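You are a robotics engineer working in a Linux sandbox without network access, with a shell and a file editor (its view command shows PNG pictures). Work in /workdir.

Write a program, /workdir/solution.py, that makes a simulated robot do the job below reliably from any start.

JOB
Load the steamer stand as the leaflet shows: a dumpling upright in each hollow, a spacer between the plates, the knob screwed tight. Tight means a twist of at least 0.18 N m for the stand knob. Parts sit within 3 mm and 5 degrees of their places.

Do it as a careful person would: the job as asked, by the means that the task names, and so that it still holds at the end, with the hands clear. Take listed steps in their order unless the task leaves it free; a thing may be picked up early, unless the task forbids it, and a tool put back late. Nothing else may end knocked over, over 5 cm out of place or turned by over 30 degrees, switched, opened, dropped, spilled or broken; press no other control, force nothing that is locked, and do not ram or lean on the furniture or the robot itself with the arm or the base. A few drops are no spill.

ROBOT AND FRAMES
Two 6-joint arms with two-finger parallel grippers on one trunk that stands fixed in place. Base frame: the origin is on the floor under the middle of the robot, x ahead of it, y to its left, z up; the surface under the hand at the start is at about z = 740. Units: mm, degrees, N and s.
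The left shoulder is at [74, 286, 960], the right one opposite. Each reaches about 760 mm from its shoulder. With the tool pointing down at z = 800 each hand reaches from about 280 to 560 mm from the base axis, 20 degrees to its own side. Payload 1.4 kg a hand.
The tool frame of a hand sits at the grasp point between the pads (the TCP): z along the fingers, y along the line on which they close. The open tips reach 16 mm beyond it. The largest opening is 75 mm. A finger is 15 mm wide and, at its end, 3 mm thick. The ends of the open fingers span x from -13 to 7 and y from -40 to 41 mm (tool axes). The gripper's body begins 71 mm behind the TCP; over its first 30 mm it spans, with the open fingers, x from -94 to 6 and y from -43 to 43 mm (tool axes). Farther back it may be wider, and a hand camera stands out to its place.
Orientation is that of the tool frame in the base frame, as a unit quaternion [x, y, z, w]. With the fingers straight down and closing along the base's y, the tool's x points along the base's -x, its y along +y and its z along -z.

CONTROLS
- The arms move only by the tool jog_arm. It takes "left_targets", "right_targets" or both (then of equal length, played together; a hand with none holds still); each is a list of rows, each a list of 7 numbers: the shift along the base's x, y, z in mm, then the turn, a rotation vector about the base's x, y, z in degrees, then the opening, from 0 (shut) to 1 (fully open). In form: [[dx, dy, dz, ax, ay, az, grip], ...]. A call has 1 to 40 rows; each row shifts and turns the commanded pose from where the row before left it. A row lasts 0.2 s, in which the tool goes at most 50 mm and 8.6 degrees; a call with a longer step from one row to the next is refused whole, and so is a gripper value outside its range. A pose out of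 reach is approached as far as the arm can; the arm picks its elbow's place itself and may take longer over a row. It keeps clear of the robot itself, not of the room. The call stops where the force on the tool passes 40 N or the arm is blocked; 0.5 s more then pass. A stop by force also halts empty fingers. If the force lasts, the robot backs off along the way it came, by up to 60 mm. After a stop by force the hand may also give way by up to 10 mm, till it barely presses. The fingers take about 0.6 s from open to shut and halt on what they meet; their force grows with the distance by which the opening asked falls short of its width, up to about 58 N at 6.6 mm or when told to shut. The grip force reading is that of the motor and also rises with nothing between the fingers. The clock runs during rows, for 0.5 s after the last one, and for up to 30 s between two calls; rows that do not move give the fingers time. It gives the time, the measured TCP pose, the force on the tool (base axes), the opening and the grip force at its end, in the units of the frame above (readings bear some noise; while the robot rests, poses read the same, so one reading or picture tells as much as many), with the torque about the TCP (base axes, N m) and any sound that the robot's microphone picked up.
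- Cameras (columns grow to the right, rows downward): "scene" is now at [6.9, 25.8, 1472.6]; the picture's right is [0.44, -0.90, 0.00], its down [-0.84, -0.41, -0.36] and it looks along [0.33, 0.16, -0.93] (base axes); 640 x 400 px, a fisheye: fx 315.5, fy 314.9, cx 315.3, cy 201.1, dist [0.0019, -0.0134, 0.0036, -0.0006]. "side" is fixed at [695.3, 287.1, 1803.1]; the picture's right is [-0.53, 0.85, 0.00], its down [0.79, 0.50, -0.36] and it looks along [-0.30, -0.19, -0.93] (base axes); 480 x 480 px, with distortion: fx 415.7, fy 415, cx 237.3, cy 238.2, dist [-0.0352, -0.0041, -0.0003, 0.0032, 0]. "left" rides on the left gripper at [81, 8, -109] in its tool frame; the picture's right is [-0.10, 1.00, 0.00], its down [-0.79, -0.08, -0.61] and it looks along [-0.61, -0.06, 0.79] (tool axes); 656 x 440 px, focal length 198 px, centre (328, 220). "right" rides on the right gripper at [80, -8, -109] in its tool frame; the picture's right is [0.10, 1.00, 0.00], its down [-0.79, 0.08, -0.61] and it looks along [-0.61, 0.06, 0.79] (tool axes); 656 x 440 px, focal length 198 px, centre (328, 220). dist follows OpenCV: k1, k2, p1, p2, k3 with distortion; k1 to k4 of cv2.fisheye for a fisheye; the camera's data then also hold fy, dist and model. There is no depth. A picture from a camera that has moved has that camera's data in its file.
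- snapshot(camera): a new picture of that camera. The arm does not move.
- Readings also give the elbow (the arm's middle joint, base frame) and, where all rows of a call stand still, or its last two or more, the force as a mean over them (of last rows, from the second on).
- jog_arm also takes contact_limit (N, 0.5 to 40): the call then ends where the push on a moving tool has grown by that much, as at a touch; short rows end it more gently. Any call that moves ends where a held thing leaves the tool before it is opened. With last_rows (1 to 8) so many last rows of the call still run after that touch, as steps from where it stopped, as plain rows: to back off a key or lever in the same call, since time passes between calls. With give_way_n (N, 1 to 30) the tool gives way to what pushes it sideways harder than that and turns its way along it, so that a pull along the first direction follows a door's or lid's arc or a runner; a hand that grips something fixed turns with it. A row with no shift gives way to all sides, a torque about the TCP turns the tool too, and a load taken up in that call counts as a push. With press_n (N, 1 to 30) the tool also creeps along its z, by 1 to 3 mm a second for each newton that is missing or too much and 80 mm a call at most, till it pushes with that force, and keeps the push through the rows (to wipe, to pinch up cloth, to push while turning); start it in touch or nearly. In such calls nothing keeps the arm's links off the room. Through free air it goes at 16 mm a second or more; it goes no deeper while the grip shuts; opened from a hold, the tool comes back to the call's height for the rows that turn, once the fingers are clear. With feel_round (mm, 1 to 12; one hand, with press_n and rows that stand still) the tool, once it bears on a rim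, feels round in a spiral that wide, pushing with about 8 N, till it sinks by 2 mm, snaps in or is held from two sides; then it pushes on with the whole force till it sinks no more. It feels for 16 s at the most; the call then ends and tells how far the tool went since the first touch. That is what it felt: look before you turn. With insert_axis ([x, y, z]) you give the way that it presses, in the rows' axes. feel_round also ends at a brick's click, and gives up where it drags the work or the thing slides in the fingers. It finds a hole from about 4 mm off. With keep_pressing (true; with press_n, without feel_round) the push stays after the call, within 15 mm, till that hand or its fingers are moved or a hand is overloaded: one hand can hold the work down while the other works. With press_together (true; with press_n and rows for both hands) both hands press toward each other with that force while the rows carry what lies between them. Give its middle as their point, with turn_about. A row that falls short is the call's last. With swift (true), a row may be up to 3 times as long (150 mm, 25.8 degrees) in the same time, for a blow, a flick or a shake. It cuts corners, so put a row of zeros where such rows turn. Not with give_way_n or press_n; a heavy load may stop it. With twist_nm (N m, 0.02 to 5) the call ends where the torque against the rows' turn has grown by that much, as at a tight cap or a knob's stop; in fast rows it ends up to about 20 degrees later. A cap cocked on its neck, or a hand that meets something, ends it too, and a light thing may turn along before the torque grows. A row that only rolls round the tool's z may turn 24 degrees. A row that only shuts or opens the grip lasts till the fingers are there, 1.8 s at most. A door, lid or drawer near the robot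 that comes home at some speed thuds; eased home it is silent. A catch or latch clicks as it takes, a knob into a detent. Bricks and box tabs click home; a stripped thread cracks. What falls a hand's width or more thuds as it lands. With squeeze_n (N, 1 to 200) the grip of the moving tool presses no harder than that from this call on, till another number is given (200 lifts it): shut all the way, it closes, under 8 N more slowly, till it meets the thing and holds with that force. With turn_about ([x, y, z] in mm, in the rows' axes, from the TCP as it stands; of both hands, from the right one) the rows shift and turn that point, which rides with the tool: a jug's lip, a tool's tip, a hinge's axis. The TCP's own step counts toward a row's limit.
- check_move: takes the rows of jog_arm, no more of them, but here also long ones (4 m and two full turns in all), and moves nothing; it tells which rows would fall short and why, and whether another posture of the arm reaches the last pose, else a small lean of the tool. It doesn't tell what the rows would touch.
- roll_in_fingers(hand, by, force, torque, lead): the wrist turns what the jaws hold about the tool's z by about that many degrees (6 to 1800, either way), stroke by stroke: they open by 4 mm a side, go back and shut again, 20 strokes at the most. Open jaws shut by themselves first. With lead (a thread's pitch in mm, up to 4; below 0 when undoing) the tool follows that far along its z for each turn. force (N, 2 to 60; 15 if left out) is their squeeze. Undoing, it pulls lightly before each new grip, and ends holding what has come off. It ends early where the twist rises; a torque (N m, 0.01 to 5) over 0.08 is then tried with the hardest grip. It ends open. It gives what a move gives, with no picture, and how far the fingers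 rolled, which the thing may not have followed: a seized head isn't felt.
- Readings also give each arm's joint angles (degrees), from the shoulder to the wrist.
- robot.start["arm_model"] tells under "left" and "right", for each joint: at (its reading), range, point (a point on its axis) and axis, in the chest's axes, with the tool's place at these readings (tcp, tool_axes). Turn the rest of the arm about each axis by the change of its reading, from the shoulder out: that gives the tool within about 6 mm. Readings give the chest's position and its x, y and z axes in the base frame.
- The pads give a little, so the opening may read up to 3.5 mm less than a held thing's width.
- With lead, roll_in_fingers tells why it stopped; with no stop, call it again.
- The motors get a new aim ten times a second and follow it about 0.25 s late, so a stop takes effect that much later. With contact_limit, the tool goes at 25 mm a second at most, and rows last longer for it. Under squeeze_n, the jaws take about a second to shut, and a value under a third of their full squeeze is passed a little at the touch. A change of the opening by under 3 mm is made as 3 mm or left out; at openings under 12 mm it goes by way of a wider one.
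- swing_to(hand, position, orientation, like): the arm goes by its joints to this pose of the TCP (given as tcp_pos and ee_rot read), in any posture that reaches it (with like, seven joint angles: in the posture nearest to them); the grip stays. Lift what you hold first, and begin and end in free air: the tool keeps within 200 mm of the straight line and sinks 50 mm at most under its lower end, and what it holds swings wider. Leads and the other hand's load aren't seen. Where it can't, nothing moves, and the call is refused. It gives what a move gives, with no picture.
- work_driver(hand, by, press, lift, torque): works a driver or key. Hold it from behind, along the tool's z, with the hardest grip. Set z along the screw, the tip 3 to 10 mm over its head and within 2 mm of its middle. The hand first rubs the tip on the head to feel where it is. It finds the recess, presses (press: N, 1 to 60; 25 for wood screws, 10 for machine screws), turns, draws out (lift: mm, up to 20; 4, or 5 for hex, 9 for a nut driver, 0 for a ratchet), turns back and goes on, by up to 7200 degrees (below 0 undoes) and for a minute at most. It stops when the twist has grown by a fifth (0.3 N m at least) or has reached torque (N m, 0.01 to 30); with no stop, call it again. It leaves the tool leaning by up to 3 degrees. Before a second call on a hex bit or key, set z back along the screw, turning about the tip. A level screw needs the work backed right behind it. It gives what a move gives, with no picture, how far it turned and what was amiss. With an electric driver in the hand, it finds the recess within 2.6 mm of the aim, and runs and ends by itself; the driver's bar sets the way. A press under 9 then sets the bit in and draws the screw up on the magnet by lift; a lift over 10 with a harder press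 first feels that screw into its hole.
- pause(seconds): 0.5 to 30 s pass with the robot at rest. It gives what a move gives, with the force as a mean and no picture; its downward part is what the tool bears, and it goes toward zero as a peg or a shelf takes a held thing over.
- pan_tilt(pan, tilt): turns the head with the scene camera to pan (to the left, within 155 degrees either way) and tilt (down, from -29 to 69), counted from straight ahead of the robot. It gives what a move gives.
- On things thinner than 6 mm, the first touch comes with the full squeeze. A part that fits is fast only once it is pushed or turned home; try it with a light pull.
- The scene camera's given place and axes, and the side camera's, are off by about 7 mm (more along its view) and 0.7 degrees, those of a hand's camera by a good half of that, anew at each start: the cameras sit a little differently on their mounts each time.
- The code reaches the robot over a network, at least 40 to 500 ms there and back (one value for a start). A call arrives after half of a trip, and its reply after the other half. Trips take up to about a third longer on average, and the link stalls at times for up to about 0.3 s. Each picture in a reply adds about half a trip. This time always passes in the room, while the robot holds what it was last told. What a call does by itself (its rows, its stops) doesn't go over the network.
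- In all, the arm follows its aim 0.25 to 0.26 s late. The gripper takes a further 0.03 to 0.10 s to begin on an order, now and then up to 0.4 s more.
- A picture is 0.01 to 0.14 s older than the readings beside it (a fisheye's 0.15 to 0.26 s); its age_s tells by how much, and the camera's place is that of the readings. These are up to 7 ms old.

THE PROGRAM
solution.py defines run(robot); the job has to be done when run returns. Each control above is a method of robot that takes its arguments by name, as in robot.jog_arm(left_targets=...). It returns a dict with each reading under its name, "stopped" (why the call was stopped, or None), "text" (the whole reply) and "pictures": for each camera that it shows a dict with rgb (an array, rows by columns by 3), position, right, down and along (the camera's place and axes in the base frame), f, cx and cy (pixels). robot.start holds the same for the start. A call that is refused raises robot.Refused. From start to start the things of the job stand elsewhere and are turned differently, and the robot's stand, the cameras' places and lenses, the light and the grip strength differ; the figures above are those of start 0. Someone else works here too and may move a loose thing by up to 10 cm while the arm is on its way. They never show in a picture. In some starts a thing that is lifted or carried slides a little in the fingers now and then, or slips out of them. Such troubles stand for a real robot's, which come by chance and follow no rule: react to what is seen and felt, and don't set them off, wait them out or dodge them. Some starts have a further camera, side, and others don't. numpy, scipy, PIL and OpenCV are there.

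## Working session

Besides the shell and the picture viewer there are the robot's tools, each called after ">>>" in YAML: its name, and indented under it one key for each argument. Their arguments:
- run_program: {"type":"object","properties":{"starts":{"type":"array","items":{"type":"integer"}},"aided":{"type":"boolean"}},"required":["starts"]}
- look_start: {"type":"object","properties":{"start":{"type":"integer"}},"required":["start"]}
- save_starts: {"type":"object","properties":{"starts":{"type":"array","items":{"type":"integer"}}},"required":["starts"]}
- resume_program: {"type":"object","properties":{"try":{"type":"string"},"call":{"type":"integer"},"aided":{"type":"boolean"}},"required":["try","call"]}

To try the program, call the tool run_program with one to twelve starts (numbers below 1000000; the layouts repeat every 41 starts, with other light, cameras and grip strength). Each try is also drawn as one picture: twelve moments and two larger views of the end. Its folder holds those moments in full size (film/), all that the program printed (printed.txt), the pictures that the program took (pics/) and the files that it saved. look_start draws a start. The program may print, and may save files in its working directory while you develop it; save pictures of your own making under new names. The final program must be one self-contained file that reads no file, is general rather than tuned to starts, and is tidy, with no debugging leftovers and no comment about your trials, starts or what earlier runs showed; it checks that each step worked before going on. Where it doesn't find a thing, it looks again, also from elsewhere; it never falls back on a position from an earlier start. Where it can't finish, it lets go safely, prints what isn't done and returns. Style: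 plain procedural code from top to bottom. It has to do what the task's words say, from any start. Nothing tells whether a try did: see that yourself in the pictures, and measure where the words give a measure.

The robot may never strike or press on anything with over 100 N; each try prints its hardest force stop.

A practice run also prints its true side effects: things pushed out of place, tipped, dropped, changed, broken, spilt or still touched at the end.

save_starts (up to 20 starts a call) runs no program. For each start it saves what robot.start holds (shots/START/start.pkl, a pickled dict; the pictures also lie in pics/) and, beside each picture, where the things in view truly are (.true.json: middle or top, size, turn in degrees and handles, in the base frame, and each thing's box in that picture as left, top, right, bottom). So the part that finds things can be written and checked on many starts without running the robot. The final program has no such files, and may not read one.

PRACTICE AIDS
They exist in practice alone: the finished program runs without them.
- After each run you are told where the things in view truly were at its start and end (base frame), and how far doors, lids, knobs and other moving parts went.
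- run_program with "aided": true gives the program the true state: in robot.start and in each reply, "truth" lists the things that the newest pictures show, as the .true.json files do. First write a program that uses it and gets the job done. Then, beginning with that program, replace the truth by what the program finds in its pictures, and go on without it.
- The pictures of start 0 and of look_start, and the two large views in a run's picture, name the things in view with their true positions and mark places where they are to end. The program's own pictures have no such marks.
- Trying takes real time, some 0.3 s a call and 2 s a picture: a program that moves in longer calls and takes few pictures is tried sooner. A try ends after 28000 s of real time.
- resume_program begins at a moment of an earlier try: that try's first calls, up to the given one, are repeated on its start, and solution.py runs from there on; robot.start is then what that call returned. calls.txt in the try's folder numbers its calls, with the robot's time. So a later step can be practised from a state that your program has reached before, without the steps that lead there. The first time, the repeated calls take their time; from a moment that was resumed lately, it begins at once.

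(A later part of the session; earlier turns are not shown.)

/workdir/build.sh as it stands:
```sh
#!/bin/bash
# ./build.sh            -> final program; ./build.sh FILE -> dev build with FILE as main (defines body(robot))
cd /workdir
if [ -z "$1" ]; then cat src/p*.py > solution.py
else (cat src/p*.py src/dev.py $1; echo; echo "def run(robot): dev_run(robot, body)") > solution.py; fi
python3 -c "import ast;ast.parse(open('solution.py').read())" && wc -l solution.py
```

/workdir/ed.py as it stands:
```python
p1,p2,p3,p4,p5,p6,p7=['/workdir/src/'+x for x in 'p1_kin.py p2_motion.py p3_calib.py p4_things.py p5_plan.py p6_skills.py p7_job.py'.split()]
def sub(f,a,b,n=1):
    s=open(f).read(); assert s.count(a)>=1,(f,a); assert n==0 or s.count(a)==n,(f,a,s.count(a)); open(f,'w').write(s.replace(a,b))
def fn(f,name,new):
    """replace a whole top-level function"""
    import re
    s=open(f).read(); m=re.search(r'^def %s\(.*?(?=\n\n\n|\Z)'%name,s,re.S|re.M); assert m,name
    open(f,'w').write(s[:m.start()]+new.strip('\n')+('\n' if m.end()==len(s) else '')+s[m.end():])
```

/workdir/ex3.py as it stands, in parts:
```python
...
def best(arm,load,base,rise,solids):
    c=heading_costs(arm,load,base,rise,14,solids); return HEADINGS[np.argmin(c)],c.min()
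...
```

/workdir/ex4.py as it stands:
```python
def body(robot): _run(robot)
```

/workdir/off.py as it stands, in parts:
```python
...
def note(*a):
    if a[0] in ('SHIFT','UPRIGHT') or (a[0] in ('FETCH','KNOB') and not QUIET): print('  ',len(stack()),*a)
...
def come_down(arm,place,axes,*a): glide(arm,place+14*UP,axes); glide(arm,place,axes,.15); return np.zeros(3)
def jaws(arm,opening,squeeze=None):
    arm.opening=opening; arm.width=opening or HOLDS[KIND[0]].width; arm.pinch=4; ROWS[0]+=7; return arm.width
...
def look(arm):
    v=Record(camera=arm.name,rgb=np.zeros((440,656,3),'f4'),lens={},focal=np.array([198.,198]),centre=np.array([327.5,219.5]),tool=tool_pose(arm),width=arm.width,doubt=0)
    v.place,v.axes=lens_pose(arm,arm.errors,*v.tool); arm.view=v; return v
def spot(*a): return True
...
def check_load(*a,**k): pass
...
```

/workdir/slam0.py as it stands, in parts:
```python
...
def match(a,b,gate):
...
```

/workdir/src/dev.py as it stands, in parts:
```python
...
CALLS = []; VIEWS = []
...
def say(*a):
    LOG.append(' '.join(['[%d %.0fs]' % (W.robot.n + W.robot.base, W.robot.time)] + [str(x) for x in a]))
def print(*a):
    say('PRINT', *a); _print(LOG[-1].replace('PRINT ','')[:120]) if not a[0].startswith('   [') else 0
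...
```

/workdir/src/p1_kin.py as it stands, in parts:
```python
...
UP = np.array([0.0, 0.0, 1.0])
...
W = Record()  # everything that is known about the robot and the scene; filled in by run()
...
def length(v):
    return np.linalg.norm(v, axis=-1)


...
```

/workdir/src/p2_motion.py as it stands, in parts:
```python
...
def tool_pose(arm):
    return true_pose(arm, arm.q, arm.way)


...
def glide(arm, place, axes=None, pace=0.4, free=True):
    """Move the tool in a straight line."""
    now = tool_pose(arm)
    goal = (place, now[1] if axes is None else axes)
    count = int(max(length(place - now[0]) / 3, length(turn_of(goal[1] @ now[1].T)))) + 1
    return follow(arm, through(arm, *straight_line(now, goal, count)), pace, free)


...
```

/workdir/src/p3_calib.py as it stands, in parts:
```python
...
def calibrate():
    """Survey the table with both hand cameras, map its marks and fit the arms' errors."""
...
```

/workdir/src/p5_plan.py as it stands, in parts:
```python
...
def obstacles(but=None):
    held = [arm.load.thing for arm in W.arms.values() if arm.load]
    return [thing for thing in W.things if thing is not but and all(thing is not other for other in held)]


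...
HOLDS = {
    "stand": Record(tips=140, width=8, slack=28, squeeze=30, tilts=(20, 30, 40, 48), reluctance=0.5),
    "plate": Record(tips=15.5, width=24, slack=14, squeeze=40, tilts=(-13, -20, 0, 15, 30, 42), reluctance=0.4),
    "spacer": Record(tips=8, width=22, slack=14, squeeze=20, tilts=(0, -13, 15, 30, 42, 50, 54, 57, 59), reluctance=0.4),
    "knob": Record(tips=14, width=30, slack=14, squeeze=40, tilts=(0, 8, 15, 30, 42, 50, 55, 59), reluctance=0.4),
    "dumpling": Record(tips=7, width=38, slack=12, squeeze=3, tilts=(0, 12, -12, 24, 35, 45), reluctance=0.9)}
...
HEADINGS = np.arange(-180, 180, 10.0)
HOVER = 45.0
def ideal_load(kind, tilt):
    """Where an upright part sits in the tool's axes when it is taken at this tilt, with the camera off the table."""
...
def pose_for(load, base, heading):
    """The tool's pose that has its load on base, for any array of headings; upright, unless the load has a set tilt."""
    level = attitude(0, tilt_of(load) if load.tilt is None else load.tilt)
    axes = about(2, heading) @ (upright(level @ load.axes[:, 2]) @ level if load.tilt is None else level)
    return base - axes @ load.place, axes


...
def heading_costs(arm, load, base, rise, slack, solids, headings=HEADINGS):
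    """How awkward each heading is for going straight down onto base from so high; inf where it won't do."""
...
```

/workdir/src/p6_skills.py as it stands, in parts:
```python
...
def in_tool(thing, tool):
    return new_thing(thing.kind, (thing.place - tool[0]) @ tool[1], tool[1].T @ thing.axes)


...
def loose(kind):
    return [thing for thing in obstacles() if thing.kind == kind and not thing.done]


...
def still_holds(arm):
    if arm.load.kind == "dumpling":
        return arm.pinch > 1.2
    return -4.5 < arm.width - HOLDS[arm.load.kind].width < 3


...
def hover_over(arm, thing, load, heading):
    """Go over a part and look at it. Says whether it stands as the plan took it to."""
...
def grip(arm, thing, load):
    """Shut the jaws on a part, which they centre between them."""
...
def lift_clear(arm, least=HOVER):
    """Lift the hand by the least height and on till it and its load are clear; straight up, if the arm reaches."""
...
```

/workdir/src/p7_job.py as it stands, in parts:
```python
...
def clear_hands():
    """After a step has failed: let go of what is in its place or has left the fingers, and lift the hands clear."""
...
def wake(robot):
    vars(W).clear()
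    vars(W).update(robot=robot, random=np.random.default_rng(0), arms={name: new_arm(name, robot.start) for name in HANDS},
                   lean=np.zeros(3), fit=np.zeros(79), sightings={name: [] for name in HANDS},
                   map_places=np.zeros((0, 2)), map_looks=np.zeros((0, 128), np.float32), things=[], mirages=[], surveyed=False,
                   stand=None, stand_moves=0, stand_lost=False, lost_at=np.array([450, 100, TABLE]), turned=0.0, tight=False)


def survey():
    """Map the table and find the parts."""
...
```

```bash
cd /workdir && tail -42 runs/026_start3/solution.py | head -40
```

```text
        if not hasattr(a,'bears'):
            a.bears=0.0; W.sightings[n]=[(q,w,gravity_torques(a,q)[0],p,x) for q,w,p,x in W.sightings[n]]
_head_view = head_view
def head_view(*a): return tag(_head_view(*a), 'head')
_wake = wake
def wake(robot): _wake(robot)
_run = run
VARIANTS=[(3,0),(2,0),(1,0),(1.5,0),(2,1),(3,1)]
def shut(arm,sq,split):
    if split: jaws(arm,0,sq); return
    send(arm,[np.clip(arm.q+trailing(arm,arm.q,0),arm.low+.3,arm.high-.3)])
    arm.opening=0; arm.shut=True; o={} if sq==arm.squeeze else {'squeeze_n':sq}; arm.squeeze=sq
    t=W.robot.time; send(arm,[arm.aim]*5,**o); arm.took=W.robot.time-t
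def body(robot):
    wake(robot); calibrate(); survey(); rng=np.random.default_rng(int(abs(W.stand.place[0])*100)); k=rng.integers(6)
    for n,d in enumerate(sorted(loose('dumpling'),key=lambda d:length(d.place-W.arms['right'].foot))):
        sq,split=VARIANTS[(n+k)%6]; best=(np.inf,)
        for arm in W.arms.values():
            for tilt in ([0,12,24,35,45] if n<6 else [24,35,45,12]):
                load=ideal_load('dumpling',tilt); c=heading_costs(arm,load,d.place,HOVER,12,obstacles(d))
                if c.min()<12 and not np.isfinite(best[0]): best=c.min(),arm,load,HEADINGS[np.argmin(c)],tilt
        if not np.isfinite(best[0]): continue
        _,arm,load,h,tilt=best; out=[]
        try:
            hover_over(arm,d,load,h); p,a=pose_for(load,d.place,h); come_down(arm,p,a,(2.5,2.2),load.place)
            for i in range(14):
                s=''; arm.took=0
                try: shut(arm,sq,split)
                except Trouble as e: s='!'
                w,f=arm.width,arm.pinch; W.robot.pause(seconds=.5); send(arm,[arm.aim]); mid=tool_pose(arm)[0]
                out.append('%.1f/%.1f%s'%(arm.width,arm.pinch,s)+('(%.1f/%.1f)'%(w,f) if abs(w-arm.width)>.5 else '')+(' t%.1f'%arm.took if i==1 else ''))
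                bad=arm.width<28.5
                with suppress(Trouble): jaws(arm,50)
                if bad: break
                glide(arm,p+(-1)**i*rng.uniform(0,2.2)*a[:,1]+rng.uniform(-1,2.5)*UP,a,.3)
            lift_clear(arm)
        except Trouble as e:
            say('T',e)
            with suppress(Trouble): clear_hands()
        say('G sq%g split%d'%(sq,split),arm.name[0],tilt,' '.join(out))
```

```bash
cd /workdir
python3 - <<'E'
from ed import *
fn(p6,'grip','''def grip(arm, thing, load):
    """Shut the jaws on a part, which they centre between them."""
    jaws(arm, 0, HOLDS[thing.kind].squeeze)
    view = look(arm)
    arm.load = in_tool(thing, view.tool)
    note("grip", arm.load.place - load.place, arm.width, arm.pinch)
    arm.load.place[1], arm.load.tilt, arm.load.thing = load.place[1], load.tilt, thing
    check_load(arm, view, standing=True)
''')
E
cat > ex9.py <<'E'
VARIANTS=[(3,50),(3.6,50),(3,48.5),(4.2,50)]
def body(robot):
    wake(robot); calibrate(); survey(); rng=np.random.default_rng(int(abs(W.stand.place[0])*100)); k=rng.integers(6)
    for n,d in enumerate(sorted(loose('dumpling'),key=lambda d:length(d.place-W.arms['right'].foot))):
        sq,op=VARIANTS[(n+k)%4]; best=(np.inf,)
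        for arm in sorted(W.arms.values(),key=lambda a:length(a.foot-d.place)):
            for tilt in ([0,12,24,35,45] if n<7 else [24,35,12] if n<10 else [45,35,24,12]):
                load=ideal_load('dumpling',tilt); c=heading_costs(arm,load,d.place,HOVER,12,obstacles(d))
                if c.min()<12 and not np.isfinite(best[0]): best=c.min(),arm,load,HEADINGS[np.argmin(c)],tilt
        if not np.isfinite(best[0]): continue
        _,arm,load,h,tilt=best; out=[]
        try:
            hover_over(arm,d,load,h); p,a=pose_for(load,d.place,h); come_down(arm,p,a,(2.5,2.2),load.place)
            for i in range(18):
                m=len(CALLS); jaws(arm,0,sq); s='!'*any(c[2]['stopped'] for c in CALLS[m:])
                w,f=arm.width,arm.pinch; t='%.1f/%.1f%s'%(w,f,s)
                if i%3==2 and w>27:
                    now=tool_pose(arm)[0]; glide(arm,now+35*UP,a,.3); w2=arm.width; W.robot.pause(seconds=2); glide(arm,now+.5*UP,a,.2)
                    t+='>%.1f>%.1f/%.1f'%(w2,arm.width,arm.pinch)
                out.append(t); bad=arm.width<27.5
                jaws(arm,op)
                if bad: break
                if i%3==2 and i<17: lift_clear(arm); spot(look(arm),d); p,a=pose_for(load,d.place,h); come_down(arm,p,a,(2.5,2.2),load.place)
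                else: glide(arm,p+(-1)**i*rng.uniform(0,2.0)*a[:,1]+rng.uniform(-1,1.5)*UP,a,.3)
            lift_clear(arm)
        except Trouble as e:
            out.append('TROUBLE %s'%str(e)[-75:-40])
            with suppress(Trouble): clear_hands()
        say('G sq%g open%g'%(sq,op),arm.name[0],tilt,' '.join(out))
E
./build.sh ex9.py
```

```text
2323 solution.py
```

>>> run_program:
  starts: [6,3,7,8]
  aided: true

```text
start 6: the program ran to its end; ended at 2792 s after 1825 calls; force stops 0; side effects: none; picture: runs/028_start6/film.png
truly, at the start (base frame, mm): steamer stand middle [483.0, 22.0, 824.0], turned 177.0 degrees; steamer plate middle [364.0, 232.0, 754.0], turned -111.0 degrees; rice dumpling middle [312.0, -134.0, 764.0], turned -95.0 degrees; rice dumpling middle [306.0, -202.0, 764.0], turned -58.0 degrees; rice dumpling middle [301.0, -270.0, 764.0], turned -21.0 degrees; rice dumpling middle [296.0, -338.0, 764.0], turned 16.0 degrees; brass spacer middle [611.0, -66.0, 752.0], turned 125.0 degrees; steamer plate middle [346.0, 465.0, 754.0], turned -70.0 degrees; rice dumpling middle [380.0, -140.0, 764.0], turned -58.0 degrees; rice dumpling middle [374.0, -207.0, 764.0], turned -21.0 degrees; rice dumpling middle [369.0, -275.0, 764.0], turned 16.0 degrees; rice dumpling middle [364.0, -343.0, 764.0], turned 53.0 degrees; brass spacer middle [588.0, -145.0, 752.0], turned -53.0 degrees; steamer plate middle [518.0, 365.0, 754.0], turned -50.0 degrees; rice dumpling middle [447.0, -145.0, 764.0], turned -21.0 degrees; rice dumpling middle [442.0, -213.0, 764.0], turned 16.0 degrees
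truly, at the end (base frame, mm): steamer stand middle [483.0, 22.0, 824.0], turned 177.0 degrees; steamer plate middle [364.0, 232.0, 754.0], turned -111.0 degrees; rice dumpling middle [312.0, -131.0, 764.0], turned -94.0 degrees; rice dumpling middle [307.0, -197.0, 764.0], turned -52.0 degrees; rice dumpling middle [304.0, -270.0, 764.0], turned -17.0 degrees; rice dumpling middle [288.0, -331.0, 764.0], turned 8.0 degrees; brass spacer middle [611.0, -66.0, 752.0], turned 125.0 degrees; steamer plate middle [346.0, 465.0, 754.0], turned -70.0 degrees; rice dumpling middle [372.0, -139.0, 764.0], turned -54.0 degrees; rice dumpling middle [372.0, -203.0, 764.0], turned -20.0 degrees; rice dumpling middle [367.0, -273.0, 764.0], turned 15.0 degrees; rice dumpling middle [355.0, -338.0, 764.0], turned 49.0 degrees; brass spacer middle [588.0, -145.0, 752.0], turned -53.0 degrees; steamer plate middle [518.0, 365.0, 754.0], turned -50.0 degrees; rice dumpling middle [439.0, -156.0, 764.0], turned -15.0 degrees; rice dumpling middle [445.0, -213.0, 764.0], turned 16.0 degrees
real 1679 cpu 66

start 3: the program ran to its end; ended at 2670 s after 1703 calls; force stops 0; side effects: none; picture: runs/028_start3/film.png
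truly, at the start (base frame, mm): steamer stand middle [573.0, 194.0, 824.0], turned 125.0 degrees; steamer plate middle [396.0, 395.0, 754.0], turned -82.0 degrees; rice dumpling middle [378.0, 15.0, 764.0], turned -93.0 degrees; rice dumpling middle [374.0, -53.0, 764.0], turned -56.0 degrees; rice dumpling middle [370.0, -121.0, 764.0], turned -19.0 degrees; rice dumpling middle [366.0, -189.0, 764.0], turned 18.0 degrees; brass spacer middle [663.0, 62.0, 752.0], turned -121.0 degrees; steamer plate middle [412.0, 651.0, 754.0], turned -64.0 degrees; rice dumpling middle [445.0, 11.0, 764.0], turned -56.0 degrees; rice dumpling middle [442.0, -57.0, 764.0], turned -19.0 degrees; rice dumpling middle [438.0, -125.0, 764.0], turned 18.0 degrees; rice dumpling middle [434.0, -192.0, 764.0], turned 55.0 degrees; brass spacer middle [587.0, 32.0, 752.0], turned -102.0 degrees; steamer plate middle [580.0, 448.0, 754.0], turned -52.0 degrees; rice dumpling middle [513.0, 7.0, 764.0], turned -19.0 degrees; rice dumpling middle [509.0, -61.0, 764.0], turned 18.0 degrees
truly, at the end (base frame, mm): steamer stand middle [573.0, 194.0, 824.0], turned 125.0 degrees; steamer plate middle [396.0, 395.0, 754.0], turned -82.0 degrees; rice dumpling middle [377.0, 15.0, 764.0], turned -95.0 degrees; rice dumpling middle [376.0, -42.0, 764.0], turned -53.0 degrees; rice dumpling middle [367.0, -116.0, 764.0], turned -16.0 degrees; rice dumpling middle [363.0, -186.0, 764.0], turned 26.0 degrees; brass spacer middle [663.0, 62.0, 752.0], turned -121.0 degrees; steamer plate middle [412.0, 651.0, 754.0], turned -64.0 degrees; rice dumpling middle [448.0, 19.0, 764.0], turned -65.0 degrees; rice dumpling middle [438.0, -50.0, 764.0], turned -16.0 degrees; rice dumpling middle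 [406.0, -88.0, 764.0], turned 30.0 degrees; rice dumpling middle [429.0, -188.0, 764.0], turned 50.0 degrees; brass spacer middle [587.0, 32.0, 752.0], turned -102.0 degrees; steamer plate middle [580.0, 448.0, 754.0], turned -52.0 degrees; rice dumpling middle [509.0, 10.0, 764.0], turned -17.0 degrees; rice dumpling middle [507.0, -64.0, 764.0], turned 15.0 degrees
real 1518 cpu 65

start 7: the program ran to its end; ended at 2588 s after 1821 calls; force stops 0; side effects: none; picture: runs/028_start7/film.png
truly, at the start (base frame, mm): steamer stand middle [486.0, 96.0, 824.0], turned -76.0 degrees; steamer plate middle [383.0, 283.0, 754.0], turned -83.0 degrees; rice dumpling middle [305.0, -74.0, 764.0], turned -93.0 degrees; rice dumpling middle [301.0, -142.0, 764.0], turned -56.0 degrees; rice dumpling middle [298.0, -210.0, 764.0], turned -19.0 degrees; rice dumpling middle [294.0, -278.0, 764.0], turned 18.0 degrees; brass spacer middle [608.0, 63.0, 752.0], turned -111.0 degrees; steamer plate middle [393.0, 538.0, 754.0], turned -87.0 degrees; rice dumpling middle [373.0, -78.0, 764.0], turned -56.0 degrees; rice dumpling middle [369.0, -146.0, 764.0], turned -19.0 degrees; rice dumpling middle [366.0, -214.0, 764.0], turned 18.0 degrees; rice dumpling middle [362.0, -282.0, 764.0], turned 55.0 degrees; brass spacer middle [618.0, -61.0, 752.0], turned -89.0 degrees; steamer plate middle [518.0, 415.0, 754.0], turned -50.0 degrees; rice dumpling middle [441.0, -82.0, 764.0], turned -19.0 degrees; rice dumpling middle [437.0, -149.0, 764.0], turned 18.0 degrees
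truly, at the end (base frame, mm): steamer stand middle [486.0, 96.0, 824.0], turned -76.0 degrees; steamer plate middle [383.0, 283.0, 754.0], turned -83.0 degrees; rice dumpling middle [306.0, -73.0, 764.0], turned -98.0 degrees; rice dumpling middle [300.0, -139.0, 764.0], turned -55.0 degrees; rice dumpling middle [298.0, -211.0, 764.0], turned -16.0 degrees; rice dumpling middle [291.0, -281.0, 764.0], turned 14.0 degrees; brass spacer middle [608.0, 63.0, 752.0], turned -111.0 degrees; steamer plate middle [393.0, 538.0, 754.0], turned -87.0 degrees; rice dumpling middle [376.0, -79.0, 764.0], turned -49.0 degrees; rice dumpling middle [364.0, -138.0, 764.0], turned -13.0 degrees; rice dumpling middle [384.0, -184.0, 764.0], turned 20.0 degrees; rice dumpling middle [358.0, -277.0, 764.0], turned 50.0 degrees; brass spacer middle [618.0, -61.0, 752.0], turned -89.0 degrees; steamer plate middle [518.0, 415.0, 754.0], turned -50.0 degrees; rice dumpling middle [441.0, -86.0, 764.0], turned -27.0 degrees; rice dumpling middle [440.0, -152.0, 764.0], turned 22.0 degrees
real 1564 cpu 65

start 8: the program ran to its end; ended at 2569 s after 1823 calls; force stops 0; side effects: none; picture: runs/028_start8/film.png
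truly, at the start (base frame, mm): steamer stand middle [468.0, 92.0, 824.0], turned 7.0 degrees; steamer plate middle [271.0, 275.0, 754.0], turned -91.0 degrees; rice dumpling middle [274.0, -70.0, 764.0], turned -89.0 degrees; rice dumpling middle [275.0, -138.0, 764.0], turned -52.0 degrees; rice dumpling middle [276.0, -206.0, 764.0], turned -15.0 degrees; rice dumpling middle [278.0, -274.0, 764.0], turned 22.0 degrees; brass spacer middle [584.0, -35.0, 752.0], turned -11.0 degrees; steamer plate middle [331.0, 512.0, 754.0], turned -73.0 degrees; rice dumpling middle [342.0, -69.0, 764.0], turned -52.0 degrees; rice dumpling middle [343.0, -137.0, 764.0], turned -15.0 degrees; rice dumpling middle [344.0, -205.0, 764.0], turned 22.0 degrees; rice dumpling middle [346.0, -273.0, 764.0], turned 59.0 degrees; brass spacer middle [615.0, -98.0, 752.0], turned -116.0 degrees; steamer plate middle [463.0, 346.0, 754.0], turned -27.0 degrees; rice dumpling middle [410.0, -67.0, 764.0], turned -15.0 degrees; rice dumpling middle [411.0, -135.0, 764.0], turned 22.0 degrees
truly, at the end (base frame, mm): steamer stand middle [468.0, 92.0, 824.0], turned 7.0 degrees; steamer plate middle [271.0, 275.0, 754.0], turned -91.0 degrees; rice dumpling middle [267.0, -69.0, 764.0], turned -81.0 degrees; rice dumpling middle [263.0, -128.0, 764.0], turned -42.0 degrees; rice dumpling middle [272.0, -220.0, 764.0], turned -16.0 degrees; rice dumpling middle [281.0, -282.0, 764.0], turned 14.0 degrees; brass spacer middle [584.0, -35.0, 752.0], turned -11.0 degrees; steamer plate middle [331.0, 512.0, 754.0], turned -73.0 degrees; rice dumpling middle [339.0, -68.0, 764.0], turned -48.0 degrees; rice dumpling middle [342.0, -134.0, 764.0], turned -8.0 degrees; rice dumpling middle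 [339.0, -198.0, 764.0], turned 20.0 degrees; rice dumpling middle [345.0, -272.0, 764.0], turned 70.0 degrees; brass spacer middle [615.0, -98.0, 752.0], turned -116.0 degrees; steamer plate middle [463.0, 346.0, 754.0], turned -27.0 degrees; rice dumpling middle [408.0, -65.0, 764.0], turned -29.0 degrees; rice dumpling middle [412.0, -126.0, 764.0], turned 15.0 degrees
real 1579 cpu 64
```

```bash
cd /workdir && python3 - <<'E'
import glob,re,collections,numpy as np
D=collections.defaultdict(list); odd=[]
for f in glob.glob('/workdir/runs/028_start*/log.txt'):
    for l in open(f):
        if ' G sq' not in l: continue
        p=l.split(); k=(p[3],p[4]); 
        for t in p[7:]:
            m=re.match(r'([\d.]+)/([\d.]+)(!?)(?:>([\d.]+)>([\d.]+)/([\d.]+))?$',t)
            if not m: continue
            D[k].append((float(m[1]),float(m[2])))
            if float(m[1])<29.5 or m[3] or (m[5] and abs(float(m[5])-float(m[1]))>1): odd.append((f[-14:-8],k,p[5],p[6],t))
        if 'TROUBLE' in l: odd.append((f[-14:-8],k,p[5],p[6],l[-80:].strip()))
for k,v in sorted(D.items()):
    v=np.array(v); print(k,len(v),'w',np.percentile(v[:,0],[0,2,10,50,90,98,100]).round(1),'F',np.percentile(v[:,1],[0,2,10,50,90,98,100]).round(1))
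for o in odd: print(*o)
E
```

```text
('sq3', 'open48.5') 216 w [28.7 29.  29.7 30.7 32.4 32.9 33. ] F [2.1 2.3 2.6 3.9 5.  6.2 6.8]
('sq3', 'open50') 216 w [28.7 29.3 30.2 31.4 32.  32.3 33.2] F [1.9 2.1 2.8 3.7 4.9 5.7 7.3]
('sq3.6', 'open50') 216 w [28.1 28.6 29.2 31.4 32.  32.3 32.6] F [1.9 2.8 3.1 3.9 5.2 6.2 6.9]
('sq4.2', 'open50') 198 w [28.4 28.7 29.4 31.  31.7 32.2 32.3] F [2.4 2.8 3.1 3.9 5.6 7.  7.6]
start7 ('sq3', 'open50') r 0 28.7/7.3>28.7>28.7/6.6
start7 ('sq4.2', 'open50') r 0 29.0/6.5
start7 ('sq4.2', 'open50') r 0 29.0/7.0
start7 ('sq4.2', 'open50') r 0 29.4/6.1
start7 ('sq4.2', 'open50') r 0 28.7/7.6>28.4>28.7/7.9
start7 ('sq4.2', 'open50') r 0 29.0/7.0
start7 ('sq4.2', 'open50') r 0 28.7/7.6
start7 ('sq4.2', 'open50') r 0 29.0/5.4
start7 ('sq4.2', 'open50') r 0 28.4/7.6
start7 ('sq4.2', 'open50') r 0 29.0/5.8>29.0>29.0/5.4
start7 ('sq3', 'open48.5') r 24 29.4/4.9>29.4>29.4/5.0
start7 ('sq4.2', 'open50') r 24 29.4/5.5
start7 ('sq4.2', 'open50') r 24 29.0/5.7
start7 ('sq4.2', 'open50') r 24 29.0/5.6
start7 ('sq4.2', 'open50') r 24 29.4/4.9
start7 ('sq4.2', 'open50') r 24 29.4/5.7
start7 ('sq3.6', 'open50') r 45 29.4/5.2>29.4>29.4/5.8
start7 ('sq3.6', 'open50') r 45 29.4/5.6
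start7 ('sq3.6', 'open50') r 45 29.4/4.8>29.4>29.4/5.5
start7 ('sq3.6', 'open50') r 45 29.4/5.4
start7 ('sq3', 'open48.5') r 45 29.4/6.2>29.4>29.4/6.5
start7 ('sq3', 'open48.5') r 45 29.0/6.4
start3 ('sq3.6', 'open50') r 0 29.3/5.5>29.2>29.3/5.6
start3 ('sq3.6', 'open50') r 0 29.2/5.7
start3 ('sq3.6', 'open50') r 0 28.7/5.7
start3 ('sq3.6', 'open50') r 0 28.6/6.1>28.6>28.6/6.0
start3 ('sq3.6', 'open50') r 0 29.2/4.9
start3 ('sq3.6', 'open50') r 0 28.8/5.7>28.8>28.8/5.6
start3 ('sq3.6', 'open50') r 0 28.7/5.9
start3 ('sq3.6', 'open50') r 0 28.6/6.2
start3 ('sq3.6', 'open50') r 0 29.2/4.9>29.2>29.2/4.4
start3 ('sq4.2', 'open50') r 0 [642 1024s] G sq4.2 open50 r 0 TROUBLE
start3 ('sq3', 'open50') l 0 29.2/6.3
start6 ('sq4.2', 'open50') r 0 29.4/5.6
start6 ('sq4.2', 'open50') r 0 29.4/5.0>29.4>29.4/5.2
start6 ('sq3', 'open50') r 0 29.4/5.5
start6 ('sq3', 'open50') r 0 29.4/5.6
start6 ('sq3', 'open50') r 0 29.4/5.5
start6 ('sq3', 'open50') r 0 29.0/5.8
start6 ('sq3', 'open50') r 0 29.4/4.9>29.4>29.4/4.9
start6 ('sq3', 'open50') r 0 29.0/5.6
start6 ('sq3', 'open50') r 0 29.0/5.2>29.0>29.0/5.1
start6 ('sq3', 'open48.5') r 0 29.4/5.9
start6 ('sq3', 'open48.5') r 0 28.7/6.2>28.7>28.7/5.7
start6 ('sq4.2', 'open50') r 24 28.4/5.2
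start6 ('sq4.2', 'open50') r 24 29.0/4.3>29.0>29.0/4.8
start6 ('sq4.2', 'open50') r 24 29.0/3.8
start6 ('sq4.2', 'open50') r 24 28.7/4.7
start6 ('sq4.2', 'open50') r 24 29.0/4.9>29.0>29.0/4.0
start6 ('sq3', 'open48.5') r 45 29.0/6.2
start6 ('sq3', 'open48.5') r 45 29.0/6.1
start6 ('sq3', 'open48.5') r 45 29.0/5.6>29.0>29.0/5.9
start8 ('sq3.6', 'open50') r 0 29.2/5.8
start8 ('sq3', 'open48.5') r 0 29.0/6.1
start8 ('sq3', 'open48.5') r 0 28.7/6.6
start8 ('sq4.2', 'open50') r 0 29.4/5.5
start8 ('sq4.2', 'open50') r 0 29.1/6.0>29.1>29.1/6.0
start8 ('sq4.2', 'open50') r 0 28.9/5.4
start8 ('sq4.2', 'open50') r 0 28.7/6.2
start8 ('sq4.2', 'open50') r 0 28.5/6.0>28.5>28.5/5.9
start8 ('sq3.6', 'open50') r 0 29.1/5.8>29.1>29.1/6.0
start8 ('sq3.6', 'open50') r 0 28.9/6.7
start8 ('sq3.6', 'open50') r 0 29.2/5.4
start8 ('sq3.6', 'open50') r 0 28.9/6.5>28.9>28.9/6.1
start8 ('sq3.6', 'open50') r 0 28.1/6.9
start8 ('sq3.6', 'open50') r 0 29.2/4.6
start8 ('sq3.6', 'open50') r 0 28.7/5.5>28.7>28.7/5.5
start8 ('sq3.6', 'open50') r 0 28.3/6.4
start8 ('sq3.6', 'open50') r 0 28.7/5.2
start8 ('sq3.6', 'open50') r 0 29.1/4.7
start8 ('sq3.6', 'open50') r 0 29.2/4.5
start8 ('sq3.6', 'open50') r 0 28.7/5.1>28.7>28.7/5.2
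start8 ('sq3.6', 'open50') r 0 29.0/4.7
start8 ('sq3.6', 'open50') r 0 29.2/4.7
start8 ('sq3.6', 'open50') r 0 28.6/5.9>28.6>28.7/6.1
```

```bash
cd /workdir && python3 - <<'E'
from ed import *
fn(p6,'still_holds','''def still_holds(arm):
    return -(13 if arm.load.kind == "dumpling" else 4.5) < arm.width - HOLDS[arm.load.kind].width < 3
''')
E
grep -n "def still_holds" -A4 src/p6_skills.py; cat gr.py; cat lg.py; ./build.sh ex4.py; rm -rf bak/s029; cp -r src bak/s029
```

```text
137:def still_holds(arm):
138-    return -(13 if arm.load.kind == "dumpling" else 4.5) < arm.width - HOLDS[arm.load.kind].width < 3
139-
140-
141-def fit_held_plate(view, plate):
import sys,pickle,glob,numpy as np
for run in sys.argv[1:]:
    C=pickle.load(open(glob.glob(f'/workdir/runs/{run}')[0]+'/calls.pkl','rb'))
    print(run)
    prev={'left':1,'right':1}; sq={'left':200,'right':200}; t=0
    for n,(k,kw,r) in enumerate(C):
        if k!='jog_arm' or r=='refused':
            if r!='refused': t=r.get('time',t)
            continue
        h='left' if 'left_targets' in kw else 'right'
        g=kw[h+'_targets'][-1][6]*75; sq[h]=kw.get('squeeze_n',sq[h])
        if g<prev[h]-8 and g<39 and prev[h]>46 and (sq[h]<8 or g>28):
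            s=''; m=n; t0=t
            while m<len(C) and m<n+9:
                k2,kw2,r2=C[m]
                if k2=='jog_arm' and h+'_targets' in kw2:
                    if kw2[h+'_targets'][-1][6]*75>g+5: break
                    s+=' %.1f/%.1f%s(%.1f)'%(r2[h+'_width'],r2[h+'_finger_force'],'!' if r2['stopped'] else '',r2['time']-t0)
                m+=1
            print(' ',n,h[0],'%.0f>%.0f sq%g'%(prev[h],g,sq[h]),s[:100])
        prev[h]=g; t=r['time']
"""lg.py RUN A B : log lines between two calls"""
import sys,glob,re
for l in open(sorted(glob.glob(f'/workdir/runs/{sys.argv[1]}*'))[0]+'/log.txt'):
    m=re.match(r'\[(\d+) ',l)
    if m and int(sys.argv[2])<=int(m[1])<=int(sys.argv[3]) and (len(sys.argv)<5 or re.search(sys.argv[4],l)): print(re.sub(r'\s+',' ',l).replace('[ ','[')[:170])
2293 solution.py
```

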